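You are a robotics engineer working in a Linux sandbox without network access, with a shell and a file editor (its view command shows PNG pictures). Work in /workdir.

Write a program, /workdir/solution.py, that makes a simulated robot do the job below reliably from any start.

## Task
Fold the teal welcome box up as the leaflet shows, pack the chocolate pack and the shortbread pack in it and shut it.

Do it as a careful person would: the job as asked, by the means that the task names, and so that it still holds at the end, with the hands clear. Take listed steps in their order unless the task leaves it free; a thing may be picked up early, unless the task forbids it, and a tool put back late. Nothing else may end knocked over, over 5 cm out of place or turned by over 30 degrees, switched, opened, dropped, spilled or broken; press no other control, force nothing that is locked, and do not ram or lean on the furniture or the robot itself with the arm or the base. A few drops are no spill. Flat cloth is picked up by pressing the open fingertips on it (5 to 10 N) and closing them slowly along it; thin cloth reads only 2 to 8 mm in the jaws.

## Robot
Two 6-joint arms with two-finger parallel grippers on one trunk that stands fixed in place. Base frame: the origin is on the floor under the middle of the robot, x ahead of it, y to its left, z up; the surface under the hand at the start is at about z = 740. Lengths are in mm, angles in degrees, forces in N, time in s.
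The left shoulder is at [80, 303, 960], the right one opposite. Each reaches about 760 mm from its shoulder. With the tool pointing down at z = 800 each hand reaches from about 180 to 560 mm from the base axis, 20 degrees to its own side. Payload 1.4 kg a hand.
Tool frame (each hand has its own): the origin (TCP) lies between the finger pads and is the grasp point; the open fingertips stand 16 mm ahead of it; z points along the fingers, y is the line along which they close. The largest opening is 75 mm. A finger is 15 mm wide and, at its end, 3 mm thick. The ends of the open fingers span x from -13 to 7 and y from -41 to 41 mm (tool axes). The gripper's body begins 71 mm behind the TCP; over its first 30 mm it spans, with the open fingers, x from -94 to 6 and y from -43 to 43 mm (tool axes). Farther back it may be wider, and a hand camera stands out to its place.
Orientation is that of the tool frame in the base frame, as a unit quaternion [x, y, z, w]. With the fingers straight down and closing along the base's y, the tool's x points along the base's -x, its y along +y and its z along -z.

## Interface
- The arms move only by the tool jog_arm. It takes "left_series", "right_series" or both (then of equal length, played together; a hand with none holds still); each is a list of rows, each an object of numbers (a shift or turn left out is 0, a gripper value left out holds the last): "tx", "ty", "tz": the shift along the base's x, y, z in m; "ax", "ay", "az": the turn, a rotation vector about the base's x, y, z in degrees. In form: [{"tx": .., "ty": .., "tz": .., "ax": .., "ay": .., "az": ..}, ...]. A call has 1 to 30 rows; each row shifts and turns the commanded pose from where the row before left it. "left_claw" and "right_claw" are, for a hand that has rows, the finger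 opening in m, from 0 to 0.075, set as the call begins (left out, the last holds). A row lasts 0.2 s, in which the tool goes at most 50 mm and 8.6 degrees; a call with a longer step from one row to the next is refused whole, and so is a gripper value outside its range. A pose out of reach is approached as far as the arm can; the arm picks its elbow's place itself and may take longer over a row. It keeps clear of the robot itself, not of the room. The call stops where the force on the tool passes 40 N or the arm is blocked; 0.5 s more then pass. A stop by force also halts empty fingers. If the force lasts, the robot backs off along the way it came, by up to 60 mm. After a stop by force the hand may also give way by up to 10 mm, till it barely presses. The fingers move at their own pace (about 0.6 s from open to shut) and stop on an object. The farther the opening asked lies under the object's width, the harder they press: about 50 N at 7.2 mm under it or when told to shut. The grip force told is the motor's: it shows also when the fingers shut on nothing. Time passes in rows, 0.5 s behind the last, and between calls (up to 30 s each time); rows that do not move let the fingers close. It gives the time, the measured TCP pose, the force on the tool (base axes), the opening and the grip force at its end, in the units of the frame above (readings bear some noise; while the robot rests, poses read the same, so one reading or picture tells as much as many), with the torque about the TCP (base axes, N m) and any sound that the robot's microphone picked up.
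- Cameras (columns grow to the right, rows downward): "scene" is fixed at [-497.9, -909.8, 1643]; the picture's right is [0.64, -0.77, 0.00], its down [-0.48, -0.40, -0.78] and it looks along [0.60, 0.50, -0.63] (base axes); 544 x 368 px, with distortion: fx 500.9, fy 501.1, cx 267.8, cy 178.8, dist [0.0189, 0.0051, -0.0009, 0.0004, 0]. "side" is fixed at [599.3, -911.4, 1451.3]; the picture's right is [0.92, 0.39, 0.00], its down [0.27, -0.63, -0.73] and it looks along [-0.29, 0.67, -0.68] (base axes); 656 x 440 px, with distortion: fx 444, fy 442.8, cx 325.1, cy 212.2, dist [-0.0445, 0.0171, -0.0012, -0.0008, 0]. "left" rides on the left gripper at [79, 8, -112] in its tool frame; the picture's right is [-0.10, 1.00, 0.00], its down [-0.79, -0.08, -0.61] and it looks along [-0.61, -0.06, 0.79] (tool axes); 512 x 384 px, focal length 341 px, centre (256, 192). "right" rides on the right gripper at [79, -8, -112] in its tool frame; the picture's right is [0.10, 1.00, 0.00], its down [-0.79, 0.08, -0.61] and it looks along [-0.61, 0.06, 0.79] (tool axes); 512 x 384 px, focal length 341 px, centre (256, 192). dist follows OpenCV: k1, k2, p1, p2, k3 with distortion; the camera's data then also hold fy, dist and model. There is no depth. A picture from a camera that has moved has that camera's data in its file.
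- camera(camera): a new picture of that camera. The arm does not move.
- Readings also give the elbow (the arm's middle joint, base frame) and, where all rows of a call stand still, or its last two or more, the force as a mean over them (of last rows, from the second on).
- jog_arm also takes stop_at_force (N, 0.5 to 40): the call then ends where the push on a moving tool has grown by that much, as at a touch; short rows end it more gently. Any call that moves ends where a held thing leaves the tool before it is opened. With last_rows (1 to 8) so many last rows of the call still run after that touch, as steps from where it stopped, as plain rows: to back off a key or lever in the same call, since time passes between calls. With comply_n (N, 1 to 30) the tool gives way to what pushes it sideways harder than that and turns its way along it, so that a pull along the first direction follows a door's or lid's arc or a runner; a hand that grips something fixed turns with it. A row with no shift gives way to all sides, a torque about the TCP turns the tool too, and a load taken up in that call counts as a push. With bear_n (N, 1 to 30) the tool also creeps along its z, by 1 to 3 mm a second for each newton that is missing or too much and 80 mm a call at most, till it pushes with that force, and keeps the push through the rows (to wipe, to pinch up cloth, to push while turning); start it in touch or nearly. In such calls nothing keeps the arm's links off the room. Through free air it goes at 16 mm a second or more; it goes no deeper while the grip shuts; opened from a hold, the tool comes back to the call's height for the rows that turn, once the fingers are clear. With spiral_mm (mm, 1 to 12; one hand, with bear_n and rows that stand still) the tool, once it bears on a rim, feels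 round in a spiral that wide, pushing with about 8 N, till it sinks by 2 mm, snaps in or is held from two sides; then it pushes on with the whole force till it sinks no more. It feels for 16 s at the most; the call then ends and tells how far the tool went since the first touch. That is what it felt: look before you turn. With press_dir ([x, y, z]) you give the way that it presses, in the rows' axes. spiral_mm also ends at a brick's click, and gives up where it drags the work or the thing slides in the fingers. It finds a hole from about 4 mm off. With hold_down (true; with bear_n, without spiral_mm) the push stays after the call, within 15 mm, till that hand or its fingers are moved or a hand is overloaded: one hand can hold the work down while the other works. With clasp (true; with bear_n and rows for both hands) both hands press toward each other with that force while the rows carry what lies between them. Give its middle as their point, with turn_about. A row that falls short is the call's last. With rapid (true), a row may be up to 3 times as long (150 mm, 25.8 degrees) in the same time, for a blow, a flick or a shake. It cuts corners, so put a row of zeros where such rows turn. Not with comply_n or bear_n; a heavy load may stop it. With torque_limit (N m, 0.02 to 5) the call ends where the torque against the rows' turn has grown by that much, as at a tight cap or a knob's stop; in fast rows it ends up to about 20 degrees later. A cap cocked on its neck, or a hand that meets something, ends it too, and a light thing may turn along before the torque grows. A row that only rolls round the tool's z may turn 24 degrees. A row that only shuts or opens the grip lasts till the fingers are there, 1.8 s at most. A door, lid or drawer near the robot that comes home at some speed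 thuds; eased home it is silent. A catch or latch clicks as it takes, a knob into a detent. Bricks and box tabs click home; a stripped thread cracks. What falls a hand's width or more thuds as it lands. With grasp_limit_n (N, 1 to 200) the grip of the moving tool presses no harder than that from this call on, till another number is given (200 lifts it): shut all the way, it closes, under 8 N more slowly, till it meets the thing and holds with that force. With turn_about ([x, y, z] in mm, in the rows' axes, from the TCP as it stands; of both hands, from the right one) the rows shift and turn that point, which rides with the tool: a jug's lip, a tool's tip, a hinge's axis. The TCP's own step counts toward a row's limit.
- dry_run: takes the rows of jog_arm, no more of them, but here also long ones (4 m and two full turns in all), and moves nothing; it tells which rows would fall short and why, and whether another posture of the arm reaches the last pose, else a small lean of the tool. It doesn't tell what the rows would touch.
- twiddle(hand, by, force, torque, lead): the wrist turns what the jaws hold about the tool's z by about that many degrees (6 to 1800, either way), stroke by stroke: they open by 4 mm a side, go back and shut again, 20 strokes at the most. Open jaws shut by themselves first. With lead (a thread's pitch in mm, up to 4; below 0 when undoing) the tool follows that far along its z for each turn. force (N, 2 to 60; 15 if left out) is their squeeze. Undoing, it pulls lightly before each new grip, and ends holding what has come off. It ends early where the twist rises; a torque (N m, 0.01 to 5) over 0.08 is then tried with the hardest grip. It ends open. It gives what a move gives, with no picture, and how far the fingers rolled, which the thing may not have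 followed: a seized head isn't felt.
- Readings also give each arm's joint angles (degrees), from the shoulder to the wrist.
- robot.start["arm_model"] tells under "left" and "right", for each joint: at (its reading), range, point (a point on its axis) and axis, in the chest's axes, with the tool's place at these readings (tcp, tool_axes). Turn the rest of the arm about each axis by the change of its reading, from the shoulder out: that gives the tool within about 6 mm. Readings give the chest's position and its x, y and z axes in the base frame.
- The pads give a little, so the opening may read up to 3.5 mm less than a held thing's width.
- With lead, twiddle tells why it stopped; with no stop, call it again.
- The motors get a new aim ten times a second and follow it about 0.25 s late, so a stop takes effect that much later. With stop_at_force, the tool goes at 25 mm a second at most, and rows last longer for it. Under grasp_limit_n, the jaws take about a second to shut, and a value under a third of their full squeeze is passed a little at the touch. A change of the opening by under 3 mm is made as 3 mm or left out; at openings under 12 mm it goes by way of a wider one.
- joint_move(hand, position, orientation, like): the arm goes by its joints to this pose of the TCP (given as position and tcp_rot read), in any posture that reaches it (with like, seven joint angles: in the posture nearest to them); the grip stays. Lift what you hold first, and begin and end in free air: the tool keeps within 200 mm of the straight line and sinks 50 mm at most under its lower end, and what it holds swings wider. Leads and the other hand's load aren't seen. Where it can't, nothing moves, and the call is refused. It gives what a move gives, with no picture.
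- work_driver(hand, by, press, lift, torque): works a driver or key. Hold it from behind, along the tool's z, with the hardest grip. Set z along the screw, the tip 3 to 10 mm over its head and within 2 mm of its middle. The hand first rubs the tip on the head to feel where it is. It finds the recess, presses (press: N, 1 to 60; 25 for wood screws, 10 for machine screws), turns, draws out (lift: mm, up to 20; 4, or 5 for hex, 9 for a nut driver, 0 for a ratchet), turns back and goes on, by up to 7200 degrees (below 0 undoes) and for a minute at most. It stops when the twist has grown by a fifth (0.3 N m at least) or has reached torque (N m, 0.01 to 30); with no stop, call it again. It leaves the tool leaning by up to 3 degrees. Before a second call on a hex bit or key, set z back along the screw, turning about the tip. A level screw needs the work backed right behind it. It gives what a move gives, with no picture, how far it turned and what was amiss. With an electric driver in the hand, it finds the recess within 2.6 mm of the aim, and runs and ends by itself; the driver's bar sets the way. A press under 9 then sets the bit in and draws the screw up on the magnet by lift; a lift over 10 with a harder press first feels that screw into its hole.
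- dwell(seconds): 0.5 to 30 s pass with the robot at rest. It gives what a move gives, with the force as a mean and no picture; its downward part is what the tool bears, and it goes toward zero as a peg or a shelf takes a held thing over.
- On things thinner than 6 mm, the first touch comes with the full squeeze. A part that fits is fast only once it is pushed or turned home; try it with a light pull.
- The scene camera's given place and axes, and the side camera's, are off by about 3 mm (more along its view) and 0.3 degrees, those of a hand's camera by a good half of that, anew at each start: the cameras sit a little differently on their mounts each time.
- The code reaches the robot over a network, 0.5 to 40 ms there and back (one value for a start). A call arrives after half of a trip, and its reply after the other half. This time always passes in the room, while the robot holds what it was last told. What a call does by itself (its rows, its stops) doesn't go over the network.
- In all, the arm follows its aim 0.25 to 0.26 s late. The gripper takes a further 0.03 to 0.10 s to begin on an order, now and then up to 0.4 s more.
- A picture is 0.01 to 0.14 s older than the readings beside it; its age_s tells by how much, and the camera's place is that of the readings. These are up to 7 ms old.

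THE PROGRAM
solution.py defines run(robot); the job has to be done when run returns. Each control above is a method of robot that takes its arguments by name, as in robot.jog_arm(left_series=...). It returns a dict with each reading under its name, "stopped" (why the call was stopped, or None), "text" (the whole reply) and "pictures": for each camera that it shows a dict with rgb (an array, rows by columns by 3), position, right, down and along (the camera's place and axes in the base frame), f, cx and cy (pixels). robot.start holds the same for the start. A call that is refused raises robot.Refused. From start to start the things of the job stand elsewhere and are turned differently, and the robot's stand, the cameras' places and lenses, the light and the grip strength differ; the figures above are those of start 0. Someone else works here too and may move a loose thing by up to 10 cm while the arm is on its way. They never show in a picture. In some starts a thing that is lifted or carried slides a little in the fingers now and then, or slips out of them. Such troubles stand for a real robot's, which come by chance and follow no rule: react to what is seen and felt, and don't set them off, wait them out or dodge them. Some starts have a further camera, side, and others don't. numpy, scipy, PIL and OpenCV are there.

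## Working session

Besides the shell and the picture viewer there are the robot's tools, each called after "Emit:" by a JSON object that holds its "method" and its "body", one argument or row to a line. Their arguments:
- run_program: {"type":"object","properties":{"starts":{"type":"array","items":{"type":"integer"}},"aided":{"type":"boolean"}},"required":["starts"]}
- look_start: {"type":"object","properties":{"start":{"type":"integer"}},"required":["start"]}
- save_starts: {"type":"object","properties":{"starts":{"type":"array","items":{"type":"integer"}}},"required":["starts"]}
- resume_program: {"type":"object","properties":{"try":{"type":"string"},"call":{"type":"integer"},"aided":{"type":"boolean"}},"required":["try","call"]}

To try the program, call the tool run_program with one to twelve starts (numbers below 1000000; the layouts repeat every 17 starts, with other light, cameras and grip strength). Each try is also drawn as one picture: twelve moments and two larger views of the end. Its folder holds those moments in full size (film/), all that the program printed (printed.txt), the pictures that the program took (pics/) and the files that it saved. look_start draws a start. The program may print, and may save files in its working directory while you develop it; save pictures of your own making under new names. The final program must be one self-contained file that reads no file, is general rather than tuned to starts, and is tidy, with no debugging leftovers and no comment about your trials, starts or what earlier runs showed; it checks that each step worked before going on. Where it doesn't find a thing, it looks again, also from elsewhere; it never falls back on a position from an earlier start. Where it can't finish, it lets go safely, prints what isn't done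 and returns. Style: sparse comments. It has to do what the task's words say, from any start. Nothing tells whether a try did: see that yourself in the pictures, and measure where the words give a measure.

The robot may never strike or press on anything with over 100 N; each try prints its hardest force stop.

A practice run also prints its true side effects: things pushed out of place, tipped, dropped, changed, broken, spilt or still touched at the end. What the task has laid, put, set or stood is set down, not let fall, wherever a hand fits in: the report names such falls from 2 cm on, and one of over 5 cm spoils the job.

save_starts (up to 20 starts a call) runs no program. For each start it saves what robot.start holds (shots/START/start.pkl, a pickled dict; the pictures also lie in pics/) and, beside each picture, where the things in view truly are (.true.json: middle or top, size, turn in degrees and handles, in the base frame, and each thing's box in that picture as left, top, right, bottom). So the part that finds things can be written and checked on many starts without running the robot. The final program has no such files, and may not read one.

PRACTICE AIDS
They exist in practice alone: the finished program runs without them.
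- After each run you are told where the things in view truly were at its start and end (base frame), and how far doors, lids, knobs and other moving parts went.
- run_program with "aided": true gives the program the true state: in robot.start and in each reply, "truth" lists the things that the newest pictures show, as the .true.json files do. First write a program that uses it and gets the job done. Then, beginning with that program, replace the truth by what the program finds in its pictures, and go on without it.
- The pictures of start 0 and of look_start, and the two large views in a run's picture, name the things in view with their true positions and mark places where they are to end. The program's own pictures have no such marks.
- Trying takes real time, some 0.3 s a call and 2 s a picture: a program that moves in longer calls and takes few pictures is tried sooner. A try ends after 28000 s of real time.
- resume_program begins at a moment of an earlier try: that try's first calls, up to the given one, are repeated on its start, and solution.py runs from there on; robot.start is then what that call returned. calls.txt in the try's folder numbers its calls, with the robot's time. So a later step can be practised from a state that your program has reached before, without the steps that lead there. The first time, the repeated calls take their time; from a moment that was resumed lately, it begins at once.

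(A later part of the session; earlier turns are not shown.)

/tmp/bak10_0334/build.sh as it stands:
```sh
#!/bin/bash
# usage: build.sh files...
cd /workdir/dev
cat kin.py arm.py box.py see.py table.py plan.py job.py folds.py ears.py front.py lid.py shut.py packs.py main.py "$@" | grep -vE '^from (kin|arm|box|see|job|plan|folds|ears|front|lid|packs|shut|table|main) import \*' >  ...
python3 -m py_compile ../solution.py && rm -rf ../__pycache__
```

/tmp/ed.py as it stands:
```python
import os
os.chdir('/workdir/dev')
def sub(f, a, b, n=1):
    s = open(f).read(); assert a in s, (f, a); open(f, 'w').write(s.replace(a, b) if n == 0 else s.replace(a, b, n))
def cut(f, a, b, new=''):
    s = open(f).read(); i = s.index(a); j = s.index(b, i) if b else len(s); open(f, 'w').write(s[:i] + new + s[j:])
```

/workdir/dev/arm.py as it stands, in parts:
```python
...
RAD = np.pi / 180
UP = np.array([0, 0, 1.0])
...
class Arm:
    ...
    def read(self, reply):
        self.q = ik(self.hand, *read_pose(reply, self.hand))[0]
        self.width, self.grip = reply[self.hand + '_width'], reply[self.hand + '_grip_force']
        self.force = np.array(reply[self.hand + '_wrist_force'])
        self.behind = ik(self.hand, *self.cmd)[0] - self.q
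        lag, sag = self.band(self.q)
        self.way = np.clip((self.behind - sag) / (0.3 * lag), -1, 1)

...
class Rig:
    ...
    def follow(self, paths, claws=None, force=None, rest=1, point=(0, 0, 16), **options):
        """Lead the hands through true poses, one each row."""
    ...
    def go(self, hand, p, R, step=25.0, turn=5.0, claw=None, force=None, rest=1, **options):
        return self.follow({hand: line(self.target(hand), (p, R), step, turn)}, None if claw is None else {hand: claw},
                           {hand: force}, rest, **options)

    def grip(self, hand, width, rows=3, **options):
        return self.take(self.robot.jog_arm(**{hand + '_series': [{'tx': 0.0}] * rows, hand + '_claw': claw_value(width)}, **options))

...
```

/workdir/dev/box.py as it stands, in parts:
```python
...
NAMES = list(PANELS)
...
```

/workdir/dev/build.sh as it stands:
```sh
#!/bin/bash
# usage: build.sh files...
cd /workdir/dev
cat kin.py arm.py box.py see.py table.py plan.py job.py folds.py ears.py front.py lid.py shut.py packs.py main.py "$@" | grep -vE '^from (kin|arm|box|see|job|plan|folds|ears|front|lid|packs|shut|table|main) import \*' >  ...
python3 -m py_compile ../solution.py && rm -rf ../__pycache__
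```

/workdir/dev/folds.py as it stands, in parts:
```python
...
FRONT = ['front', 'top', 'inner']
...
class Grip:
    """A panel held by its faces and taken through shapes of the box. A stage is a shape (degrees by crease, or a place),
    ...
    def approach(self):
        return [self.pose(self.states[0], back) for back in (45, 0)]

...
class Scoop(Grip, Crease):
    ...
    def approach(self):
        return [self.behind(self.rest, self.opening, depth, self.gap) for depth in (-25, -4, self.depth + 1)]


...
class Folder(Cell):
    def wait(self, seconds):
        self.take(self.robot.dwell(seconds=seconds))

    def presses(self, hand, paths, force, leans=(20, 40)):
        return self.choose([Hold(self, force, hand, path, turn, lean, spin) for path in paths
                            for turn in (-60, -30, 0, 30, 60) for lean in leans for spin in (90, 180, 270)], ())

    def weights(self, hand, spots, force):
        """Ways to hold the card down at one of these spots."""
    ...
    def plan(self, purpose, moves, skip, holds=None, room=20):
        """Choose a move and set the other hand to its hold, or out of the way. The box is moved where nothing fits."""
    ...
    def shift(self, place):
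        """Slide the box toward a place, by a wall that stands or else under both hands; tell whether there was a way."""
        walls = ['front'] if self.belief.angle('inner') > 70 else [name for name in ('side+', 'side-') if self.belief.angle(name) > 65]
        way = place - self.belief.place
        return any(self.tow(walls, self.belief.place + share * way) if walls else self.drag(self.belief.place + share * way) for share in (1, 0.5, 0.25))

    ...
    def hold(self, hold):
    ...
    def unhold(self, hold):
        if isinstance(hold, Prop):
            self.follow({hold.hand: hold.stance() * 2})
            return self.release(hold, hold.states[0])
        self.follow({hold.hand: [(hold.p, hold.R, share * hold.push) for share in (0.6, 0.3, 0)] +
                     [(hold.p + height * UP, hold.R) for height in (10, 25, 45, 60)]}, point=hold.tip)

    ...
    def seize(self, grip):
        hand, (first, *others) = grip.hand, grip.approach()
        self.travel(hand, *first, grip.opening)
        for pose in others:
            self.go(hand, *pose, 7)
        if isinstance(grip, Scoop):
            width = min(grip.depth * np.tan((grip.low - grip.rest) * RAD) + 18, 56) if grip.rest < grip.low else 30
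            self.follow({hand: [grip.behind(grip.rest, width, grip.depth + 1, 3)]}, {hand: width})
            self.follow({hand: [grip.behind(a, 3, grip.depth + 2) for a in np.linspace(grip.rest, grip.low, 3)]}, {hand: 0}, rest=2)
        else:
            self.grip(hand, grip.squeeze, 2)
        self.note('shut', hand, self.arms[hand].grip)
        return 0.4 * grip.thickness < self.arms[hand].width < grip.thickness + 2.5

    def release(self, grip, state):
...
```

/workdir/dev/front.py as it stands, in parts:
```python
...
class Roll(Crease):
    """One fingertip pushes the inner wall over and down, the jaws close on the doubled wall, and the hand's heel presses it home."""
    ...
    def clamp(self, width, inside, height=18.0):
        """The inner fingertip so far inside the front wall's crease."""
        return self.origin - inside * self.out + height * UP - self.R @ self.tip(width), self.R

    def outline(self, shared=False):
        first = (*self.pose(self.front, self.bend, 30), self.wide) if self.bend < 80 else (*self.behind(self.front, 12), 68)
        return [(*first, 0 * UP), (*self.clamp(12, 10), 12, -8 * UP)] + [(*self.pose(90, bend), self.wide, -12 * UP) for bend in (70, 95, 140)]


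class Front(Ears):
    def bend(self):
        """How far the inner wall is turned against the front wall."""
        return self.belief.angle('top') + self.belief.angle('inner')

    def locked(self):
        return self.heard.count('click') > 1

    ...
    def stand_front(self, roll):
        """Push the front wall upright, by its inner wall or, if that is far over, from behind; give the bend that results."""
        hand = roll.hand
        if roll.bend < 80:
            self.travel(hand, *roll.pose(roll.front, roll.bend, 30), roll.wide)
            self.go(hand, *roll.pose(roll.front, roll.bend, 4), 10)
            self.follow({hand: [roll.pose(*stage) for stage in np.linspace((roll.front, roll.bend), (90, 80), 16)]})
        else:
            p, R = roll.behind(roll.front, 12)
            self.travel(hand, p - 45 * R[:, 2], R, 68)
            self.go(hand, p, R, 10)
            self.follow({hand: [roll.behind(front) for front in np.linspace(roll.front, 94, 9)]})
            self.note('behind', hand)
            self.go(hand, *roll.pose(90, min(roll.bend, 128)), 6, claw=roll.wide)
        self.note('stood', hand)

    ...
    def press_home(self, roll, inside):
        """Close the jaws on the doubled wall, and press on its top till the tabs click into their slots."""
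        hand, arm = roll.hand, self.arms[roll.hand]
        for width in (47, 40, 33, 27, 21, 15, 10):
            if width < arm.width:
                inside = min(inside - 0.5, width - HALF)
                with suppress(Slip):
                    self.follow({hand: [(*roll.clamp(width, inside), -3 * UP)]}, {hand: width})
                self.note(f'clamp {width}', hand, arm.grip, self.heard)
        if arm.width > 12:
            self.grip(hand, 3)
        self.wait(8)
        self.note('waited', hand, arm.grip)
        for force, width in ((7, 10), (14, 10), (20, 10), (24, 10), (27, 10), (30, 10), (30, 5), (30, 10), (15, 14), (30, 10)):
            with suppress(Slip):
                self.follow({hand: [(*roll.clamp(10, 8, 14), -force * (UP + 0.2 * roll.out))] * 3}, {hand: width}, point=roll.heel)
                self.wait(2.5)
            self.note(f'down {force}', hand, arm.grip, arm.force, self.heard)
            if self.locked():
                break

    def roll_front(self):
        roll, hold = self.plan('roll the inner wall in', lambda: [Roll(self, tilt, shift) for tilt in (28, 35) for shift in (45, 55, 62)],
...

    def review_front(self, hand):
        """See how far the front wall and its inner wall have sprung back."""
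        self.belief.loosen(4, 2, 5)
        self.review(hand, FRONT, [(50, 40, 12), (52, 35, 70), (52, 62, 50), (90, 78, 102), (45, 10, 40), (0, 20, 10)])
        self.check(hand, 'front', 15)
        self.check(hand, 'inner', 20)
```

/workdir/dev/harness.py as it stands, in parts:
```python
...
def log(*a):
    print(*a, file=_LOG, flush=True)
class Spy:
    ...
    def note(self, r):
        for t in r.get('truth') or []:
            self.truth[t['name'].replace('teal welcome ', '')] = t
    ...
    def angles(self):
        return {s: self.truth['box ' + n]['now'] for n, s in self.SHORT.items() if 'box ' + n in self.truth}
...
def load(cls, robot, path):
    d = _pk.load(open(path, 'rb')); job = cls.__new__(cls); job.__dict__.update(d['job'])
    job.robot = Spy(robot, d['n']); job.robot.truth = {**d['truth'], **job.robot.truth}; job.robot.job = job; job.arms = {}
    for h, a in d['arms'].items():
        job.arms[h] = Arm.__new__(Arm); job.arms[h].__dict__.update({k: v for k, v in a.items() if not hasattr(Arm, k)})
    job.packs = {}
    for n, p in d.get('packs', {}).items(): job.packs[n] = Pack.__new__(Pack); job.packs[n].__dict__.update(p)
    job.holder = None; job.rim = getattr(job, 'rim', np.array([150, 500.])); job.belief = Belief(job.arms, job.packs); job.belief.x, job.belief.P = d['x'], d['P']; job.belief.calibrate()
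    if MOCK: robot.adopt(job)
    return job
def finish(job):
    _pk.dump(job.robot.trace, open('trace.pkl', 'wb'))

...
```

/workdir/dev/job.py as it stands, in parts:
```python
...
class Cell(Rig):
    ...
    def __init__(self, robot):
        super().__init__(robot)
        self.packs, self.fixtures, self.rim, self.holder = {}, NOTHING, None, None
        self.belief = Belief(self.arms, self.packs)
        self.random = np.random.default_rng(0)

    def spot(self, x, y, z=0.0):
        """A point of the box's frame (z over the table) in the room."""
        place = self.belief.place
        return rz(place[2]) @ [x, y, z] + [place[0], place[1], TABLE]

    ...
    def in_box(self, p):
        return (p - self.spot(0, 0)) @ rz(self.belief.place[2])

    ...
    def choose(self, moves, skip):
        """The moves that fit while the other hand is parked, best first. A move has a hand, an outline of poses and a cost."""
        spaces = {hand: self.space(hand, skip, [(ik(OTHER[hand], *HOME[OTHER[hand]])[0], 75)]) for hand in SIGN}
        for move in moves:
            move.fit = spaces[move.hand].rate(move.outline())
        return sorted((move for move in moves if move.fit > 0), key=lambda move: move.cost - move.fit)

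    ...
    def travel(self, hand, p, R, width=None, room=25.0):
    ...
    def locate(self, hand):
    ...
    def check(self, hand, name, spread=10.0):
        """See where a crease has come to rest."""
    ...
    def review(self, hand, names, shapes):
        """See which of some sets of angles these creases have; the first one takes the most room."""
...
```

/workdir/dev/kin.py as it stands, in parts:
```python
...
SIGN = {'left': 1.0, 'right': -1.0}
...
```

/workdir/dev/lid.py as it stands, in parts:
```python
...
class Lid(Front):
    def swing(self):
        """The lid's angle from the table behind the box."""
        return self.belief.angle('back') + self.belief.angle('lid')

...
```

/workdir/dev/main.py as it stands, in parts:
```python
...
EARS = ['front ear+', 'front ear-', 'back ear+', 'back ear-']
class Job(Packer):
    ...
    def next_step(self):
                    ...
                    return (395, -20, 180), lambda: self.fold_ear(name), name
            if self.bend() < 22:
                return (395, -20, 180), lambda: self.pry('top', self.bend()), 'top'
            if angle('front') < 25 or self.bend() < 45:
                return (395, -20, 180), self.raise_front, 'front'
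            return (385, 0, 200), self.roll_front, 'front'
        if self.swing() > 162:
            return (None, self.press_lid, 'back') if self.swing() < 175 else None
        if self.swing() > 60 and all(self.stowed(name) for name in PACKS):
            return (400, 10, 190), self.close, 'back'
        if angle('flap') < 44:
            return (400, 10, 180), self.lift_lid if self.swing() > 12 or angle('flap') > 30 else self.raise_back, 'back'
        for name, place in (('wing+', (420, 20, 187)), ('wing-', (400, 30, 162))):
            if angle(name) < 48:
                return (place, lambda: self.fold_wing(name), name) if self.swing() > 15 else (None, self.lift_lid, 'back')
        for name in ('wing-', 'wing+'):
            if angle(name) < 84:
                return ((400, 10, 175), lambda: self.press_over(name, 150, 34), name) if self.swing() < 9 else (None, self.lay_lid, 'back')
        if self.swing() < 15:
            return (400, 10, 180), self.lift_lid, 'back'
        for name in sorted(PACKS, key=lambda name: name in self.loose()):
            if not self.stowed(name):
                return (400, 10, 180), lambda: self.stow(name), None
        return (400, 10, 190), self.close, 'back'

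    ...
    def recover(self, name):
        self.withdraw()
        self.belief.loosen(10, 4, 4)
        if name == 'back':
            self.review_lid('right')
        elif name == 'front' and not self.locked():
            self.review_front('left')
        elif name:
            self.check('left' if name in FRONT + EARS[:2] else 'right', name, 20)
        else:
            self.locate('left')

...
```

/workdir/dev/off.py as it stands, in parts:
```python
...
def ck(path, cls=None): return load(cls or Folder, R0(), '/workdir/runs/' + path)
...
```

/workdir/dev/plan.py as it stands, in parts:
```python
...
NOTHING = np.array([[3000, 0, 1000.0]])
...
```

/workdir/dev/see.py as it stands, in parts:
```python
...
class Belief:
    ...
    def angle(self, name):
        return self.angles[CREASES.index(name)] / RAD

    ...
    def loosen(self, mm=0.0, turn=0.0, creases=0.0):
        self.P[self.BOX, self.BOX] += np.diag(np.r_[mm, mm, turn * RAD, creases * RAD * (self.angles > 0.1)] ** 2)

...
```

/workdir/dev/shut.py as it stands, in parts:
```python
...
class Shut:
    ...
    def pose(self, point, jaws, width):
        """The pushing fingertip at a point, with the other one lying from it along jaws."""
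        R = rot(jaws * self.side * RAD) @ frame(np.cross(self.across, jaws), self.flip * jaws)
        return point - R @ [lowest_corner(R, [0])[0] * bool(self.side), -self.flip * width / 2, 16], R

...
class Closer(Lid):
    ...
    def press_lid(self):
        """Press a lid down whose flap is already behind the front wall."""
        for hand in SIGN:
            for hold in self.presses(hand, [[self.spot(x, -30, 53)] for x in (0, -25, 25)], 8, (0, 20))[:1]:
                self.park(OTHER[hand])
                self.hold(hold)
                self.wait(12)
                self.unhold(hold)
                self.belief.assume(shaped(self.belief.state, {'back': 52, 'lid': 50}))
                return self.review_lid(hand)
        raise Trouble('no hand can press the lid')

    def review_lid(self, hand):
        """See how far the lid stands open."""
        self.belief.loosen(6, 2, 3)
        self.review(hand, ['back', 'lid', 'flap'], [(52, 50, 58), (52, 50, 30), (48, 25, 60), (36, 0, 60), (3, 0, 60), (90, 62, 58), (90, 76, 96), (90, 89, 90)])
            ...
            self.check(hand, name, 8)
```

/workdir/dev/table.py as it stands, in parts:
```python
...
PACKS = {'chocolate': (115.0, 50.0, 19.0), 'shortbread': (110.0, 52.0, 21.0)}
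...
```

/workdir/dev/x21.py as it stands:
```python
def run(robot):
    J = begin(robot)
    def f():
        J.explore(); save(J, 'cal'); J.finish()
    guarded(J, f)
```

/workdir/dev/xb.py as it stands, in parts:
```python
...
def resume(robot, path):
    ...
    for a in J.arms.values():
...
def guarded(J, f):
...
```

```bash
cd /workdir/dev; ls ../runs/086_start0/ck*; cat > xx.py <<'E'
def run(robot):
    J = resume(robot, '086_start0/ck_607.pkl')
    def ti():
        a = J.robot.angles(); return f"{a['top']:.1f}/{a['inner']:.1f}"
    def cycles(shift, radius, squeeze, n=3, limit=None):
        g = Grip(J, 'front', 'left', -1, 0, shift, radius, [({}, 0, 0)] * 2, 0)
        first, last = g.approach()
        J.travel('left', *first, 36); J.go('left', *last, 7)
        out = [ti()]
        for k in range(n):
            with suppress(Slip):
                J.grip('left', squeeze, 3, **({'grasp_limit_n': limit} if limit else {}))
            out.append(f"shut {ti()} g{J.arms['left'].grip:.0f} w{J.arms['left'].width}")
            J.wait(5); out.append(f'w {ti()}')
            with suppress(Slip): J.grip('left', 30, 3, **({'grasp_limit_n': 200} if limit else {}))
            out.append(f'open {ti()} |')
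        J.go('left', *first, 12)
        log(shift, radius, squeeze, limit, *out)
    def press(forces, x=0):
        h = J.presses('left', [[J.spot(x, -77, 52.2)]], forces[0], (0, 20))[0]; h.within = 1.3
        J.hold(h); out = [ti()]
        for f in forces:
            J.follow({'left': [(h.p - UP, h.R, -f * UP)] * 2}, point=h.tip); J.wait(2)
            out.append(f"{f}: {ti()} F{J.arms['left'].force[2]:.0f} y{J.in_box(J.arms['left'].pose()[0] + J.arms['left'].pose()[1] @ h.tip)[1]:.0f}")
        h.push = -forces[-1] * UP; J.unhold(h); log('press', *out, ti())
    def f():
        cycles(0, 24, 8)
        cycles(50, 24, 3)
        press((8, 12, 16, 20, 24))
        cycles(0, 38, 3)
        cycles(0, 10, 3)
        press((8, 12, 16, 20, 24, 28))
        J.locate('left')
    guarded(J, f)
E
./build.sh harness.py xb.py xx.py
```

```text
../runs/086_start0/ck_142.pkl
../runs/086_start0/ck_179.pkl
../runs/086_start0/ck_191.pkl
../runs/086_start0/ck_230.pkl
../runs/086_start0/ck_262.pkl
../runs/086_start0/ck_275.pkl
../runs/086_start0/ck_300.pkl
../runs/086_start0/ck_316.pkl
../runs/086_start0/ck_332.pkl
../runs/086_start0/ck_348.pkl
../runs/086_start0/ck_364.pkl
../runs/086_start0/ck_393.pkl
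../runs/086_start0/ck_421.pkl
../runs/086_start0/ck_450.pkl
../runs/086_start0/ck_487.pkl
../runs/086_start0/ck_512.pkl
../runs/086_start0/ck_547.pkl
../runs/086_start0/ck_607.pkl
../runs/086_start0/ck_628.pkl
../runs/086_start0/ck_654.pkl
../runs/086_start0/ck_684.pkl
../runs/086_start0/ck_714.pkl
../runs/086_start0/ck_730.pkl
../runs/086_start0/ck_802.pkl
../runs/086_start0/ck_871.pkl
../runs/086_start0/ck_cal.pkl
```

Emit:
{"method": "resume_program", "body": {
  "try": "086_start0",
  "call": 607,
  "aided": true
}}

```text
start 0: the program ran to its end; ended at 1196 s after 24 calls; force stops 0; side effects: none; picture: runs/087_start0/film.png
truly, at the start (base frame, mm): teal welcome box middle [335.0, -311.0, 741.0], turned 161.0 degrees; chocolate pack middle [460.0, -28.0, 749.0], turned -41.0 degrees; teal welcome box inside top [334.0, -313.0, 743.0], turned 161.0 degrees; shortbread pack middle [263.0, 21.0, 750.0], turned -44.0 degrees; teal welcome box back wall middle [300.0, -411.0, 741.0], turned to -0.0 degrees (shut 90.0, open 0.0); teal welcome box right back ear middle [190.0, -372.0, 741.0], turned to 0.0 degrees (shut 90.0, open 0.0); teal welcome box right side middle [225.0, -272.0, 741.0], turned to 0.0 degrees (shut 90.0, open 0.0); teal welcome box lid middle [266.0, -507.0, 741.0], turned to 0.0 degrees (shut 90.0, open 0.0); teal welcome box right lid wing middle [165.0, -474.0, 741.0], turned to 0.0 degrees (shut 90.0, open 0.0); teal welcome box left back ear middle [409.0, -449.0, 741.0], turned to 0.0 degrees (shut 90.0, open 0.0); teal welcome box left side middle [445.0, -350.0, 741.0], turned to 0.0 degrees (shut 90.0, open 0.0); teal welcome box front wall middle [370.0, -211.0, 741.0], turned to -0.0 degrees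 (shut 90.0, open 0.0); teal welcome box right front ear middle [261.0, -171.0, 741.0], turned to -0.0 degrees (shut 90.0, open 0.0); teal welcome box left lid wing middle [365.0, -545.0, 741.0], turned to 0.0 degrees (shut 90.0, open 0.0); teal welcome box wall top middle [380.0, -185.0, 741.0], turned to -0.0 degrees (shut 90.0, open 0.0); teal welcome box lid flap middle [234.0, -598.0, 741.0], turned to 0.0 degrees (shut 90.0, open 0.0)
truly, at the end (base frame, mm): teal welcome box middle [367.0, -8.0, 742.0], turned -160.0 degrees; chocolate pack middle [490.0, 322.0, 749.0], turned 0.0 degrees; teal welcome box inside top [367.0, -9.0, 743.0], turned -160.0 degrees; shortbread pack middle [353.0, 323.0, 750.0], turned 0.0 degrees; teal welcome box right front ear middle [281.0, 44.0, 766.0], turned to 89.6 degrees (shut 90.0, open 0.0); teal welcome box wall top middle [340.0, 66.0, 791.0], turned to 80.6 degrees (shut 90.0, open 0.0); teal welcome box inner wall middle [341.0, 62.0, 767.0], turned to 98.5 degrees (shut 90.0, open 0.0); teal welcome box front wall middle [339.0, 69.0, 766.0], turned to 89.5 degrees (shut 90.0, open 0.0); teal welcome box lid middle [438.0, -203.0, 741.0], turned to 0.0 degrees (shut 90.0, open 0.0); teal welcome box right back ear middle [334.0, -107.0, 766.0], turned to 82.1 degrees (shut 90.0, open 0.0); teal welcome box right side middle [281.0, -39.0, 766.0], turned to 89.1 degrees (shut 90.0, open 0.0); teal welcome box back wall middle [403.0, -108.0, 742.0], turned to -0.1 degrees (shut 90.0, open 0.0); teal welcome box right lid wing middle [340.0, -242.0, 742.0], turned to 0.5 degrees (shut 90.0, open 0.0); teal welcome box left front ear middle [399.0, 87.0, 766.0], turned to 89.6 degrees (shut 90.0, open 0.0); teal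 welcome box left back ear middle [456.0, -62.0, 766.0], turned to 82.8 degrees (shut 90.0, open 0.0); teal welcome box lid flap middle [471.0, -293.0, 742.0], turned to 0.3 degrees (shut 90.0, open 0.0)
truly, parts that move: teal welcome box back wall turns from 90 (shut) to 0 (open) degrees: -0 at the start, -1.9 to 0.4 on the way, -0.1 at the end; teal welcome box right back ear turns from 90 (shut) to 0 (open) degrees: 0 at the start, -1.2 to 140.7 on the way, 82.1 at the end; teal welcome box right side turns from 90 (shut) to 0 (open) degrees: 0 at the start, 0 to 127.4 on the way, 89.1 at the end; teal welcome box lid turns from 90 (shut) to 0 (open) degrees: 0 at the start, -0.7 to 1.1 on the way, 0 at the end; teal welcome box right lid wing turns from 90 (shut) to 0 (open) degrees: 0 at the start, 0 to 0.5 on the way, 0.5 at the end; teal welcome box left back ear turns from 90 (shut) to 0 (open) degrees: 0 at the start, -6.8 to 141.8 on the way, 82.8 at the end; teal welcome box left side turns from 90 (shut) to 0 (open) degrees: 0 at the start, 0 to 139 on the way, 89.2 at the end; teal welcome box front wall turns from 90 (shut) to 0 (open) degrees: -0 at the start, -0.3 to 91.6 on the way, 89.5 at the end
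```

```bash
cd /workdir; cut -c1-400 runs/087*/log.txt
```

```text
0 24 8 None 88.5/90.7 shut 88.4/92.1 g8 w9.6 w 88.4/92.1 open 86.7/92.4 | shut 86.6/93.9 g27 w9.1 w 86.6/93.9 open 85.1/94.1 | shut 85.1/94.9 g8 w9.6 w 85.1/95.0 open 84.0/95.1 |
50 24 3 None 84.0/95.1 shut 84.0/96.5 g35 w8.9 w 84.0/96.5 open 82.7/96.4 | shut 82.8/97.7 g35 w8.9 w 82.8/97.7 open 81.6/97.5 | shut 81.7/98.8 g35 w8.9 w 81.7/98.8 open 80.6/98.5 |
Traceback (most recent call last):
  File "solution.py", line 2686, in guarded
    try: f()
         ~^^
  File "solution.py", line 2718, in f
    press((8, 12, 16, 20, 24))
    ~~~~~^^^^^^^^^^^^^^^^^^^^^
  File "solution.py", line 2709, in press
    h = J.presses('left', [[J.spot(x, -77, 52.2)]], forces[0], (0, 20))[0]; h.within = 1.3
        ~~~~~~~~~~~~~~~~~~~~~~~~~~~~~~~~~~~~~~~~~~~~~~~~~~~~~~~~~~~~~~~^^^
IndexError: list index out of range

cpu 1 calls 631 time 1195.7
```

```bash
cd /workdir/dev; python3 - <<'E'
exec(open('/tmp/ed.py').read())
sub('folds.py','''    def presses(self, hand, paths, force, leans=(20, 40)):''','''    def presses(self, hand, paths, force, leans=(20, 40), skip=()):''')
sub('folds.py','''for spin in (90, 180, 270)], ())

    def weights''','''for spin in (90, 180, 270)], skip)

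    def weights''')
sub('shut.py',"8, (0, 20))[:1]","8, (0, 20), NAMES)[:1]")
sub('xx.py',"forces[0], (0, 20))[0]","forces[0], (0, 20), NAMES)[0]")
cut('xx.py',"        cycles(0, 24, 8)","        J.locate",'''        cycles(0, 24, 3, 6)
        press((8, 12, 16, 20, 24, 28))
        cycles(0, 40, 3, 3)
        cycles(0, 10, 3, 3)
        press((8, 12, 16, 20, 24, 28), 50)
''')
E
./build.sh harness.py xb.py xx.py
```

```text
(no output)
```

Emit:
{"method": "resume_program", "body": {
  "try": "086_start0",
  "call": 607,
  "aided": true
}}

```text
start 0: the program ran to its end; ended at 1321 s after 83 calls; force stops 0; side effects: none; picture: runs/088_start0/film.png
truly, at the start (base frame, mm): teal welcome box middle [335.0, -311.0, 741.0], turned 161.0 degrees; chocolate pack middle [460.0, -28.0, 749.0], turned -41.0 degrees; teal welcome box inside top [334.0, -313.0, 743.0], turned 161.0 degrees; shortbread pack middle [263.0, 21.0, 750.0], turned -44.0 degrees; teal welcome box back wall middle [300.0, -411.0, 741.0], turned to -0.0 degrees (shut 90.0, open 0.0); teal welcome box right back ear middle [190.0, -372.0, 741.0], turned to 0.0 degrees (shut 90.0, open 0.0); teal welcome box right side middle [225.0, -272.0, 741.0], turned to 0.0 degrees (shut 90.0, open 0.0); teal welcome box lid middle [266.0, -507.0, 741.0], turned to 0.0 degrees (shut 90.0, open 0.0); teal welcome box right lid wing middle [165.0, -474.0, 741.0], turned to 0.0 degrees (shut 90.0, open 0.0); teal welcome box left back ear middle [409.0, -449.0, 741.0], turned to 0.0 degrees (shut 90.0, open 0.0); teal welcome box left side middle [445.0, -350.0, 741.0], turned to 0.0 degrees (shut 90.0, open 0.0); teal welcome box front wall middle [370.0, -211.0, 741.0],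 turned to -0.0 degrees (shut 90.0, open 0.0); teal welcome box right front ear middle [261.0, -171.0, 741.0], turned to -0.0 degrees (shut 90.0, open 0.0); teal welcome box left lid wing middle [365.0, -545.0, 741.0], turned to 0.0 degrees (shut 90.0, open 0.0); teal welcome box wall top middle [380.0, -185.0, 741.0], turned to -0.0 degrees (shut 90.0, open 0.0); teal welcome box lid flap middle [234.0, -598.0, 741.0], turned to 0.0 degrees (shut 90.0, open 0.0)
truly, at the end (base frame, mm): teal welcome box middle [367.0, -10.0, 742.0], turned -160.0 degrees; chocolate pack middle [490.0, 322.0, 749.0], turned 0.0 degrees; teal welcome box inside top [368.0, -11.0, 743.0], turned -160.0 degrees; shortbread pack middle [353.0, 323.0, 750.0], turned 0.0 degrees; teal welcome box wall top middle [340.0, 64.0, 791.0], turned to 83.7 degrees (shut 90.0, open 0.0); teal welcome box front wall middle [339.0, 67.0, 766.0], turned to 89.4 degrees (shut 90.0, open 0.0); teal welcome box inner wall middle [341.0, 60.0, 767.0], turned to 95.4 degrees (shut 90.0, open 0.0); teal welcome box lid middle [440.0, -204.0, 741.0], turned to 0.1 degrees (shut 90.0, open 0.0); teal welcome box right back ear middle [336.0, -109.0, 767.0], turned to 82.0 degrees (shut 90.0, open 0.0); teal welcome box back wall middle [405.0, -109.0, 742.0], turned to -0.1 degrees (shut 90.0, open 0.0); teal welcome box right lid wing middle [342.0, -244.0, 742.0], turned to 0.4 degrees (shut 90.0, open 0.0); teal welcome box left back ear middle [457.0, -63.0, 766.0], turned to 82.7 degrees (shut 90.0, open 0.0); teal welcome box left side middle [454.0, 23.0, 766.0], turned to 89.0 degrees (shut 90.0, open 0.0); teal welcome box lid flap middle [474.0, -294.0, 742.0], turned to 0.3 degrees (shut 90.0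, open 0.0); teal welcome box left lid wing middle [540.0, -170.0, 742.0], turned to 0.3 degrees (shut 90.0, open 0.0); teal welcome box right side middle [281.0, -42.0, 766.0], turned to 88.9 degrees (shut 90.0, open 0.0)
truly, parts that move: teal welcome box back wall turns from 90 (shut) to 0 (open) degrees: -0 at the start, -0.9 to -0 on the way, -0.1 at the end; teal welcome box right back ear turns from 90 (shut) to 0 (open) degrees: 0 at the start, 0 to 82.2 on the way, 82 at the end; teal welcome box right side turns from 90 (shut) to 0 (open) degrees: 0 at the start, 0 to 89.2 on the way, 88.9 at the end; teal welcome box lid turns from 90 (shut) to 0 (open) degrees: 0 at the start, -0.1 to 0.1 on the way, 0.1 at the end; teal welcome box right lid wing turns from 90 (shut) to 0 (open) degrees: 0 at the start, 0 to 0.5 on the way, 0.4 at the end; teal welcome box left back ear turns from 90 (shut) to 0 (open) degrees: 0 at the start, 0 to 82.9 on the way, 82.7 at the end; teal welcome box left side turns from 90 (shut) to 0 (open) degrees: 0 at the start, 0 to 89.2 on the way, 89 at the end; teal welcome box front wall turns from 90 (shut) to 0 (open) degrees: -0 at the start, -0 to 89.6 on the way, 89.4 at the end
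```

```bash
cd /workdir; cut -c1-500 runs/088*/log.txt
```

```text
0 24 3 None 88.5/90.7 shut 88.4/92.2 g43 w8.9 w 88.4/92.2 open 86.7/92.5 | shut 86.7/93.8 g36 w8.9 w 86.7/93.9 open 85.2/94.0 | shut 85.3/95.2 g36 w8.9 w 85.3/95.2 open 83.9/95.2 | shut 84.1/96.4 g35 w8.9 w 84.0/96.5 open 82.8/96.3 | shut 83.0/97.5 g36 w8.9 w 83.0/97.5 open 81.8/97.3 | shut 81.9/98.5 g36 w8.9 w 81.9/98.5 open 80.8/98.3 |
press 80.8/98.3 8: 80.8/98.3 F12 y-79 12: 80.8/98.2 F15 y-79 16: 80.8/98.2 F18 y-79 20: 81.5/97.6 F21 y-79 24: 84.0/95.2 F25 y-81 28: 87.6/91.8 F28 y-82 87.6/91.5
0 40 3 None 87.6/91.5 shut 87.5/92.7 g36 w8.9 w 87.4/93.1 open 85.8/93.3 | shut 85.5/94.9 g36 w8.9 w 85.5/95.0 open 84.1/95.0 | shut 83.8/96.7 g36 w8.9 w 83.8/96.7 open 82.5/96.6 |
0 10 3 None 82.5/96.6 shut 82.7/97.8 g37 w8.9 w 82.7/97.8 open 81.5/97.5 | shut 81.8/98.7 g37 w8.6 w 81.8/98.7 open 80.4/98.6 | shut 80.8/99.7 g36 w8.6 w 80.8/99.7 open 79.6/99.5 |
press 79.6/99.5 8: 79.6/99.5 F8 y-78 12: 79.6/99.5 F12 y-78 16: 79.6/99.5 F15 y-78 20: 79.6/99.4 F20 y-78 24: 79.6/99.4 F23 y-78 28: 83.7/95.4 F27 y-78 83.7/95.4
look 690 left 0.99 [368.5  -2.4] 199.9 err top+7 inner-5 | T 367,-10 y-160 side+=89 side-=89 fear+=90 fear-=90 bear+=82 bear-=83 front=89 top=84 inner=95
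cpu 2 calls 690 time 1320.6
```

```bash
cd /workdir/dev; python3 - <<'E'
exec(open('/tmp/ed.py').read())
sub('front.py','''        first = (*self.pose(self.front, self.bend, 30), self.wide) if''','''        if self.bend > 160:
            return [(*self.clamp(34, 20, 85), 34, 0 * UP), (*self.clamp(34, 20), 34, -12 * UP)]
        first = (*self.pose(self.front, self.bend, 30), self.wide) if''')
sub('front.py','''            if self.locked():
                break

    def roll_front''','''            if self.locked() and force == 30:
                break

    def straddle(self, roll):
        self.travel(roll.hand, *roll.clamp(34, 20, 85), 34)
        self.go(roll.hand, *roll.clamp(34, 20, 24), 8)

    def lift_heel(self, roll, width):
        hand, inside = roll.hand, width / 2 + 3
        with suppress(Slip):
            self.follow({hand: [(*roll.clamp(width, inside), -force * UP) for force in (16, 8, 0)]}, point=roll.heel)
        self.grip(hand, 36)
        self.go(hand, *roll.clamp(width, inside, 125), 12)
        self.squeezes = 0

    def seat_front(self):
        """Press the inner wall back down: each grip on the doubled wall works its tabs a little out of their slots."""
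        roll, _ = self.plan('press the inner wall down', lambda: [Roll(self, 30, shift) for shift in (45, 55, 62)], NAMES)
        self.straddle(roll)
        for forces in ((4, 8, 14, 20), (24, 27, 30, 30)):
            self.follow({roll.hand: [(*roll.clamp(34, 20, 14), -force * (UP + 0.2 * roll.out)) for force in forces]}, point=roll.heel)
            self.wait(2.5)
            self.note('seat', roll.hand, self.arms[roll.hand].force)
        self.lift_heel(roll, 34)
        self.note('off', roll.hand)
        self.locate(roll.hand)

    def roll_front''')
sub('front.py','''        hand, arm = roll.hand, self.arms[roll.hand]
        if roll.bend > 160:
            self.travel(hand, *roll.clamp(34, 20, 85), 34)
            self.go(hand, *roll.clamp(34, 20, 24), 8)
''','''        hand = roll.hand
        if roll.bend > 160:
            self.straddle(roll)
''')
sub('front.py','''        with suppress(Slip):
            self.follow({hand: [(*roll.clamp(10, 8, 18), -force * UP) for force in (16, 8, 0)]}, point=roll.heel)
        self.grip(hand, arm.width + 28)
        self.go(hand, *roll.clamp(10, 8, 125), 12)
        self.unhold(hold)''','''        self.lift_heel(roll, 10)
        self.unhold(hold)''')
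cut('front.py','''    def review_front''',None,'''    def review_front(self, hand):
        """See whether the front wall and its inner wall have sprung back, and how far."""
        self.belief.loosen(4, 2, 5)
        self.review(hand, FRONT, [(50, 40, 12), (52, 35, 70), (52, 62, 50), (90, 84, 96), (45, 10, 40), (0, 20, 10), (20, 42, 65)])
        if self.bend() < 160:
            self.heard = ''
            self.check(hand, 'front', 15)
            self.check(hand, 'inner', 20)
        else:
            self.locate(hand)
''')
sub('folds.py','''        walls = ['front'] if self.belief.angle('inner') > 70 else [name for name in ('side+', 'side-') if self.belief.angle(name) > 65]''',
 '''        walls = [name for name in ('side+', 'side-') if self.belief.angle(name) > 65]''')
sub('folds.py','''        self.note('shut', hand, self.arms[hand].grip)
''','''        self.note('shut', hand, self.arms[hand].grip)
        self.squeezes += grip.name == 'front'
''')
sub('job.py','''        self.packs, self.fixtures, self.rim, self.holder = {}, NOTHING, None, None
''','''        self.packs, self.fixtures, self.rim, self.holder, self.squeezes = {}, NOTHING, None, None, 0
''')
sub('harness.py',"job.holder = None;","job.holder = None; job.squeezes = getattr(job, 'squeezes', 0);")
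sub('main.py','''        if self.swing() > 60 and all''','''        if self.squeezes > 2:
            return None, self.seat_front, 'front'
        if self.swing() > 60 and all''')
sub('main.py','''        for name in sorted(PACKS, key''','''        if self.squeezes:
            return None, self.seat_front, 'front'
        for name in sorted(PACKS, key''')
cut('main.py','''        if name == 'back':
            self.review_lid''','''    def finish''','''        if name == 'front' or self.locked() and self.swing() < 160:
            self.review_front('left')
        if name == 'back':
            self.review_lid('right')
        elif name and name != 'front':
            self.check('left' if name in FRONT + EARS[:2] else 'right', name, 20)
        else:
            self.locate('left')

''')
E
./build.sh harness.py xb.py x21.py; cat > /tmp/t.py <<'E'
exec(open('/workdir/dev/off.py').read())
J=ck('086_start0/ck_684.pkl', Job)
for place in ((420,20,187),(400,30,162),(400,10,175),(400,10,180),(400,10,190)):
    J.belief.place[:]=[place[0],place[1],place[2]*RAD]
    print(place,[ (m.options,round(m.fit,2)) for m in J.choose([Roll(J,30,s) for s in (45,55,62)],NAMES)])
    for to in ((420,20,187),(400,30,162),(400,10,190)):
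        g=J.choose([Grip(J, name, hand, flip, lean, shift, 25, [({}, 0, 0), ({'place': np.array([to[0],to[1],to[2]*RAD])}, 0, 0)], abs(lean) / 200 + abs(shift) / 300)
                    for name in ('side+','side-') for hand in SIGN for flip in (1, -1) for lean in range(-45, 46, 15) for shift in (-30, 0, 30)],NAMES)
        print('    ',to,len(g),g and (g[0].name,g[0].options[:4],round(g[0].fit,2)))
E
python3 /tmp/t.py
```

```text
(420, 20, 187) [((30, 55), np.float64(0.36)), ((30, 62), np.float64(0.45)), ((30, 45), np.float64(0.24))]
     (420, 20, 187) 52 ('side+', ('left', 1, 0, 0), 1)
     (400, 30, 162) 38 ('side+', ('left', 1, 0, 0), 1)
     (400, 10, 190) 52 ('side+', ('left', 1, 0, 0), 1)
(400, 30, 162) []
     (420, 20, 187) 38 ('side+', ('left', 1, 0, 0), 1)
     (400, 30, 162) 65 ('side+', ('left', 1, 0, 0), 1)
     (400, 10, 190) 40 ('side+', ('left', 1, 0, 0), 1)
(400, 10, 175) [((30, 55), np.float64(0.16)), ((30, 62), np.float64(0.25)), ((30, 45), np.float64(0.02))]
     (420, 20, 187) 40 ('side+', ('left', 1, 0, 0), 1)
     (400, 30, 162) 46 ('side+', ('left', 1, 0, 0), 1)
     (400, 10, 190) 42 ('side+', ('left', 1, 0, 0), 1)
(400, 10, 180) [((30, 55), np.float64(0.32)), ((30, 62), np.float64(0.41)), ((30, 45), np.float64(0.2))]
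     (420, 20, 187) 44 ('side+', ('left', 1, 0, 0), 1)
     (400, 30, 162) 42 ('side+', ('left', 1, 0, 0), 1)
     (400, 10, 190) 46 ('side+', ('left', 1, 0, 0), 1)
(400, 10, 190) [((30, 55), np.float64(0.66)), ((30, 62), np.float64(0.73)), ((30, 45), np.float64(0.56))]
     (420, 20, 187) 52 ('side+', ('left', 1, 0, 0), 1)
     (400, 30, 162) 40 ('side+', ('left', 1, 0, 0), 1)
     (400, 10, 190) 59 ('side+', ('left', 1, 0, 0), 1)
```

```bash
cd /workdir/dev; ./X 086_start0/ck_607.pkl "J.finish()"
```

```text
(no output)
```

Emit:
{"method": "resume_program", "body": {
  "try": "086_start0",
  "call": 607,
  "aided": true
}}

```text
start 0: the program ran to its end; ended at 1984 s after 381 calls; force stops 0; side effects: none; picture: runs/089_start0/film.png
truly, at the start (base frame, mm): teal welcome box middle [335.0, -311.0, 741.0], turned 161.0 degrees; chocolate pack middle [460.0, -28.0, 749.0], turned -41.0 degrees; teal welcome box inside top [334.0, -313.0, 743.0], turned 161.0 degrees; shortbread pack middle [263.0, 21.0, 750.0], turned -44.0 degrees; teal welcome box back wall middle [300.0, -411.0, 741.0], turned to -0.0 degrees (shut 90.0, open 0.0); teal welcome box right back ear middle [190.0, -372.0, 741.0], turned to 0.0 degrees (shut 90.0, open 0.0); teal welcome box right side middle [225.0, -272.0, 741.0], turned to 0.0 degrees (shut 90.0, open 0.0); teal welcome box lid middle [266.0, -507.0, 741.0], turned to 0.0 degrees (shut 90.0, open 0.0); teal welcome box right lid wing middle [165.0, -474.0, 741.0], turned to 0.0 degrees (shut 90.0, open 0.0); teal welcome box left back ear middle [409.0, -449.0, 741.0], turned to 0.0 degrees (shut 90.0, open 0.0); teal welcome box left side middle [445.0, -350.0, 741.0], turned to 0.0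 degrees (shut 90.0, open 0.0); teal welcome box front wall middle [370.0, -211.0, 741.0], turned to -0.0 degrees (shut 90.0, open 0.0); teal welcome box right front ear middle [261.0, -171.0, 741.0], turned to -0.0 degrees (shut 90.0, open 0.0); teal welcome box left lid wing middle [365.0, -545.0, 741.0], turned to 0.0 degrees (shut 90.0, open 0.0); teal welcome box wall top middle [380.0, -185.0, 741.0], turned to -0.0 degrees (shut 90.0, open 0.0); teal welcome box lid flap middle [234.0, -598.0, 741.0], turned to 0.0 degrees (shut 90.0, open 0.0)
truly, at the end (base frame, mm): teal welcome box middle [398.0, 3.0, 741.0], turned -171.0 degrees; chocolate pack middle [434.0, 6.0, 752.0], turned -81.0 degrees; teal welcome box inside top [399.0, 2.0, 743.0], turned -171.0 degrees; shortbread pack middle [364.0, -5.0, 753.0], turned -81.0 degrees; teal welcome box lid middle [399.0, -4.0, 787.0], turned to 94.7 degrees (shut 90.0, open 0.0); teal welcome box right back ear middle [347.0, -84.0, 766.0], turned to 89.4 degrees (shut 90.0, open 0.0); teal welcome box back wall middle [411.0, -78.0, 766.0], turned to 87.6 degrees (shut 90.0, open 0.0); teal welcome box right lid wing middle [313.0, -14.0, 769.0], turned to 88.4 degrees (shut 90.0, open 0.0); teal welcome box right side middle [308.0, -10.0, 766.0], turned to 89.7 degrees (shut 90.0, open 0.0); teal welcome box left back ear middle [474.0, -64.0, 766.0], turned to 89.4 degrees (shut 90.0, open 0.0); teal welcome box wall top middle [386.0, 81.0, 791.0], turned to 87.1 degrees (shut 90.0, open 0.0); teal welcome box lid flap middle [388.0, 73.0, 764.0], turned to 85.1 degrees (shut 90.0, open 0.0); teal welcome box left lid wing middle [484.0, 12.0, 769.0], turned to 92.0 degrees (shut 90.0, open 0.0); teal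 welcome box inner wall middle [387.0, 77.0, 767.0], turned to 92.0 degrees (shut 90.0, open 0.0); teal welcome box right front ear middle [325.0, 72.0, 766.0], turned to 89.6 degrees (shut 90.0, open 0.0); teal welcome box left side middle [489.0, 17.0, 766.0], turned to 89.6 degrees (shut 90.0, open 0.0)
truly, parts that move: teal welcome box back wall turns from 90 (shut) to 0 (open) degrees: -0 at the start, -0 to 90.5 on the way, 87.6 at the end; teal welcome box right back ear turns from 90 (shut) to 0 (open) degrees: 0 at the start, 0 to 90.2 on the way, 89.4 at the end; teal welcome box right side turns from 90 (shut) to 0 (open) degrees: 0 at the start, 0 to 89.7 on the way, 89.7 at the end; teal welcome box lid turns from 90 (shut) to 0 (open) degrees: 0 at the start, -10.8 to 94.7 on the way, 94.7 at the end; teal welcome box right lid wing turns from 90 (shut) to 0 (open) degrees: 0 at the start, 0 to 150.8 on the way, 88.4 at the end; teal welcome box left back ear turns from 90 (shut) to 0 (open) degrees: 0 at the start, 0 to 90 on the way, 89.4 at the end; teal welcome box left side turns from 90 (shut) to 0 (open) degrees: 0 at the start, 0 to 89.7 on the way, 89.6 at the end; teal welcome box front wall turns from 90 (shut) to 0 (open) degrees: -0 at the start, -0 to 90.6 on the way, 89.4 at the end
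```

```bash
cd /workdir; dev/G 089_start0 170 '^look|checkpoint| nip|bear| over |short|sight|shut tip|stage|hook'
```

```text
 seen back 27 true 28 in 2
628 take hold of the flap ('right', 1, -45, 0, {'back': 50, 'flap': 0}) ('left', -1, 0, 0, {}) 0.75 400,7 y-180 
 seen back 35 true 37 in 2
 seen flap 62 true 63 in 2
654 move the box ('left', 1, 0, 0, {'place': array([420. , 20. , 3.3])}) None 1 400,9 y-180 
663 turn the wing+ ('right', -1, 45, 222, {'wing+': 110}) ('left', -1, 0, 0, {}) 0.67 420,15 y-173 
 seen back 36 true 38 in 2
 seen wing+ 63 true 63 in 4
686 press the inner wall down (30, 55) None 0.39 418,16 y-174 
691 seat tip [ 65.4 -76. 9.6] w 33.6 [ 1.3 2.2 20.5] 418,16 y-174 top=83 inner=96
693 seat tip [ 68.4 -76. 5.7] w 33.4 [ 2.7 3.2 28.2] 418,16 y-174 top=89 inner=92
696 off tip [ 61. -73.9 129.2] w 36.7 418,16 y-174 
698 move the box ('left', 1, 0, 0, {'place': array([400. , 30. , 2.8])}) None 1 418,16 y-174 
706 turn the wing- ('right', 1, -60, 222, {'wing-': 110}) ('left', -1, 0, 0, {}) 0.59 398,22 y162 
 seen back 35 true 37 in 2
 seen wing- 63 true 64 in 2
727 lay the lid down (0, 10) ('left', -1, 30, 0, {}) 1 397,23 y162 
 seen back 1 true 2 in 2
741 move the box ('left', 1, 0, 0, {'place': array([400. , 10. , 3.1])}) None 1 396,24 y161 
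750 bend the wing- ('right', 1, 12, 222, 36, 34) None 1 400,2 y175 
 seen wing- 90 true 94 in 2
782 bend the wing+ ('right', -1, -12, 240, 30, 34) None 1 400,3 y174 
 seen wing+ 79 true 79 in 2
815 bend the wing+ ('right', -1, -12, 240, 30, 34) None 1 401,4 y174 
 seen wing+ 89 true 90 in 2
849 move the box ('left', 1, 0, 0, {'place': array([400. , 10. , 3.1])}) None 1 400,4 y174 
858 take hold of the flap ('right', 1, -45, -25, {'back': 50, 'flap': 0}) ('left', -1, 0, 0, {}) 0.75 402,-3 y180 
 seen back 36 true 38 in 2
 seen flap 62 true 63 in 2
883 press the inner wall down (30, 55) None 0.27 399,-1 y179 
888 seat tip [ 65.7 -74.7 9.4] w 33.6 [ 3.1 1.4 20.1] 399,-1 y179 top=83 inner=96
890 seat tip [ 69.2 -75.1 4.7] w 33.4 [ 0.3 2.9 29.5] 399,-1 y179 top=89 inner=92
893 off tip [ 60.3 -73.1 129.1] w 36.7 399,-1 y179 
899 carry chocolate ('left', -1, -10, 0, 1) 0.41 399,-1 y179 
904 took tip [ -81.8 -325.5 4.6] w 49.7 19.8 399,-1 y179 
913 carried tip [-34.7 0.5 7.8] w 49.7 20.1 0.1 399,-2 y179 
928 took tip [ 56.6 -323.3 3.3] w 51.1 18.6 399,-2 y179 
938 carried tip [36.9 -0.9 6.2] w 51.1 18.5 -0.0 399,-2 y179 
942 move the box ('left', -1, 30, 0, {'place': array([400. , 10. , 3.3])}) None 0.82 399,-2 y179 
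950 shut the lid (1, -30, 12) (-20, -30, 60, 270) 0.54 398,1 y-171 
956 pinned tip [-25.8 -68.9 48.4] w 0.0 [-21.4 -73.2 45.8] 398,1 y-171 
972 home 3 tip [ 8.6 -38.5 58.7] w 63.8 [ -6.3 -10.3 5.8] 398,3 y-171 lid=94 flap=85
973 home 5 tip [ 8.6 -38.8 58.3] w 63.8 [-4.7 -6.4 6.8] 398,3 y-171 
974 home 8 tip [ 9.8 -38.8 57.7] w 63.8 [-4.2 -6. 9.6] 398,3 y-171 
976 free tip [ 3. -46.8 210.9] w 63.8 398,3 y-171 top=87
980 review [ 29. 34. -5. 10. -12. 173. 183. 183.] 398,3 y-171 
982 review [ 33. 45. 5. -47. -89. 297. 338. 344.] 398,3 y-171 
984 review [ 86. 111. 18. -2. -23. 478. 521. 544.] 398,3 y-171 
 seen lid 92 true 95 in 4
cpu 101 calls 988 time 1984.4
```

```bash
cd /workdir/dev; ./X 086_start0/ck_730.pkl "J.recover('back'); J.finish(lambda: J.locked())"
```

```text
(no output)
```

Emit:
{"method": "resume_program", "body": {
  "try": "086_start0",
  "call": 730,
  "aided": true
}}

```text
start 0: the program ran to its end; ended at 2617 s after 568 calls; force stops 0; side effects: none; picture: runs/090_start0/film.png
truly, at the start (base frame, mm): teal welcome box middle [335.0, -311.0, 741.0], turned 161.0 degrees; chocolate pack middle [460.0, -28.0, 749.0], turned -41.0 degrees; teal welcome box inside top [334.0, -313.0, 743.0], turned 161.0 degrees; shortbread pack middle [263.0, 21.0, 750.0], turned -44.0 degrees; teal welcome box back wall middle [300.0, -411.0, 741.0], turned to -0.0 degrees (shut 90.0, open 0.0); teal welcome box right back ear middle [190.0, -372.0, 741.0], turned to 0.0 degrees (shut 90.0, open 0.0); teal welcome box right side middle [225.0, -272.0, 741.0], turned to 0.0 degrees (shut 90.0, open 0.0); teal welcome box lid middle [266.0, -507.0, 741.0], turned to 0.0 degrees (shut 90.0, open 0.0); teal welcome box right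 lid wing middle [165.0, -474.0, 741.0], turned to 0.0 degrees (shut 90.0, open 0.0); teal welcome box left back ear middle [409.0, -449.0, 741.0], turned to 0.0 degrees (shut 90.0, open 0.0); teal welcome box left side middle [445.0, -350.0, 741.0], turned to 0.0 degrees (shut 90.0, open 0.0); teal welcome box front wall middle [370.0, -211.0, 741.0], turned to -0.0 degrees (shut 90.0, open 0.0); teal welcome box right front ear middle [261.0, -171.0, 741.0], turned to -0.0 degrees (shut 90.0, open 0.0); teal welcome box left lid wing middle [365.0, -545.0, 741.0], turned to 0.0 degrees (shut 90.0, open 0.0); teal welcome box wall top middle [380.0, -185.0, 741.0], turned to -0.0 degrees (shut 90.0, open 0.0); teal welcome box lid flap middle [234.0, -598.0, 741.0], turned to 0.0 degrees (shut 90.0, open 0.0)
truly, at the end (base frame, mm): teal welcome box middle [394.0, -24.0, 741.0], turned -180.0 degrees; chocolate pack middle [490.0, 322.0, 749.0], turned 0.0 degrees; teal welcome box inside top [394.0, -26.0, 743.0], turned -180.0 degrees; shortbread pack middle [353.0, 323.0, 750.0], turned 0.0 degrees; teal welcome box inner wall middle [394.0, 87.0, 798.0], turned to 74.6 degrees (shut 90.0, open 0.0); teal welcome box wall top middle [394.0, 97.0, 775.0], turned to 8.0 degrees (shut 90.0, open 0.0); teal welcome box left front ear middle [461.0, 60.0, 770.0], turned to 77.7 degrees (shut 90.0, open 0.0); teal welcome box front wall middle [394.0, 76.0, 757.0], turned to 39.5 degrees (shut 90.0, open 0.0); teal welcome box right front ear middle [324.0, 57.0, 773.0], turned to 83.8 degrees (shut 90.0, open 0.0); teal welcome box left side middle [489.0, -24.0, 766.0], turned to 82.1 degrees (shut 90.0, open 0.0); teal welcome box right side middle [296.0, -25.0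, 765.0], turned to 75.0 degrees (shut 90.0, open 0.0); teal welcome box left back ear middle [462.0, -106.0, 769.0], turned to 82.3 degrees (shut 90.0, open 0.0); teal welcome box right back ear middle [323.0, -107.0, 772.0], turned to 82.0 degrees (shut 90.0, open 0.0); teal welcome box back wall middle [394.0, -131.0, 743.0], turned to 2.8 degrees (shut 90.0, open 0.0); teal welcome box lid flap middle [395.0, -317.0, 764.0], turned to 61.7 degrees (shut 90.0, open 0.0); teal welcome box right lid wing middle [298.0, -235.0, 762.0], turned to 60.3 degrees (shut 90.0, open 0.0)
truly, parts that move: teal welcome box back wall turns from 90 (shut) to 0 (open) degrees: -0 at the start, -0.5 to 85.9 on the way, 2.8 at the end; teal welcome box right back ear turns from 90 (shut) to 0 (open) degrees: 0 at the start, 0 to 89.3 on the way, 82 at the end; teal welcome box right side turns from 90 (shut) to 0 (open) degrees: 0 at the start, 0 to 92.1 on the way, 75 at the end; teal welcome box lid turns from 90 (shut) to 0 (open) degrees: 0 at the start, -5.6 to 6.6 on the way, -1.8 at the end; teal welcome box right lid wing turns from 90 (shut) to 0 (open) degrees: 0 at the start, 0 to 104.7 on the way, 60.3 at the end; teal welcome box left back ear turns from 90 (shut) to 0 (open) degrees: 0 at the start, 0 to 87.8 on the way, 82.3 at the end; teal welcome box left side turns from 90 (shut) to 0 (open) degrees: 0 at the start, 0 to 91.8 on the way, 82.1 at the end; teal welcome box front wall turns from 90 (shut) to 0 (open) degrees: -0 at the start, -0 to 90.5 on the way, 39.5 at the end
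```

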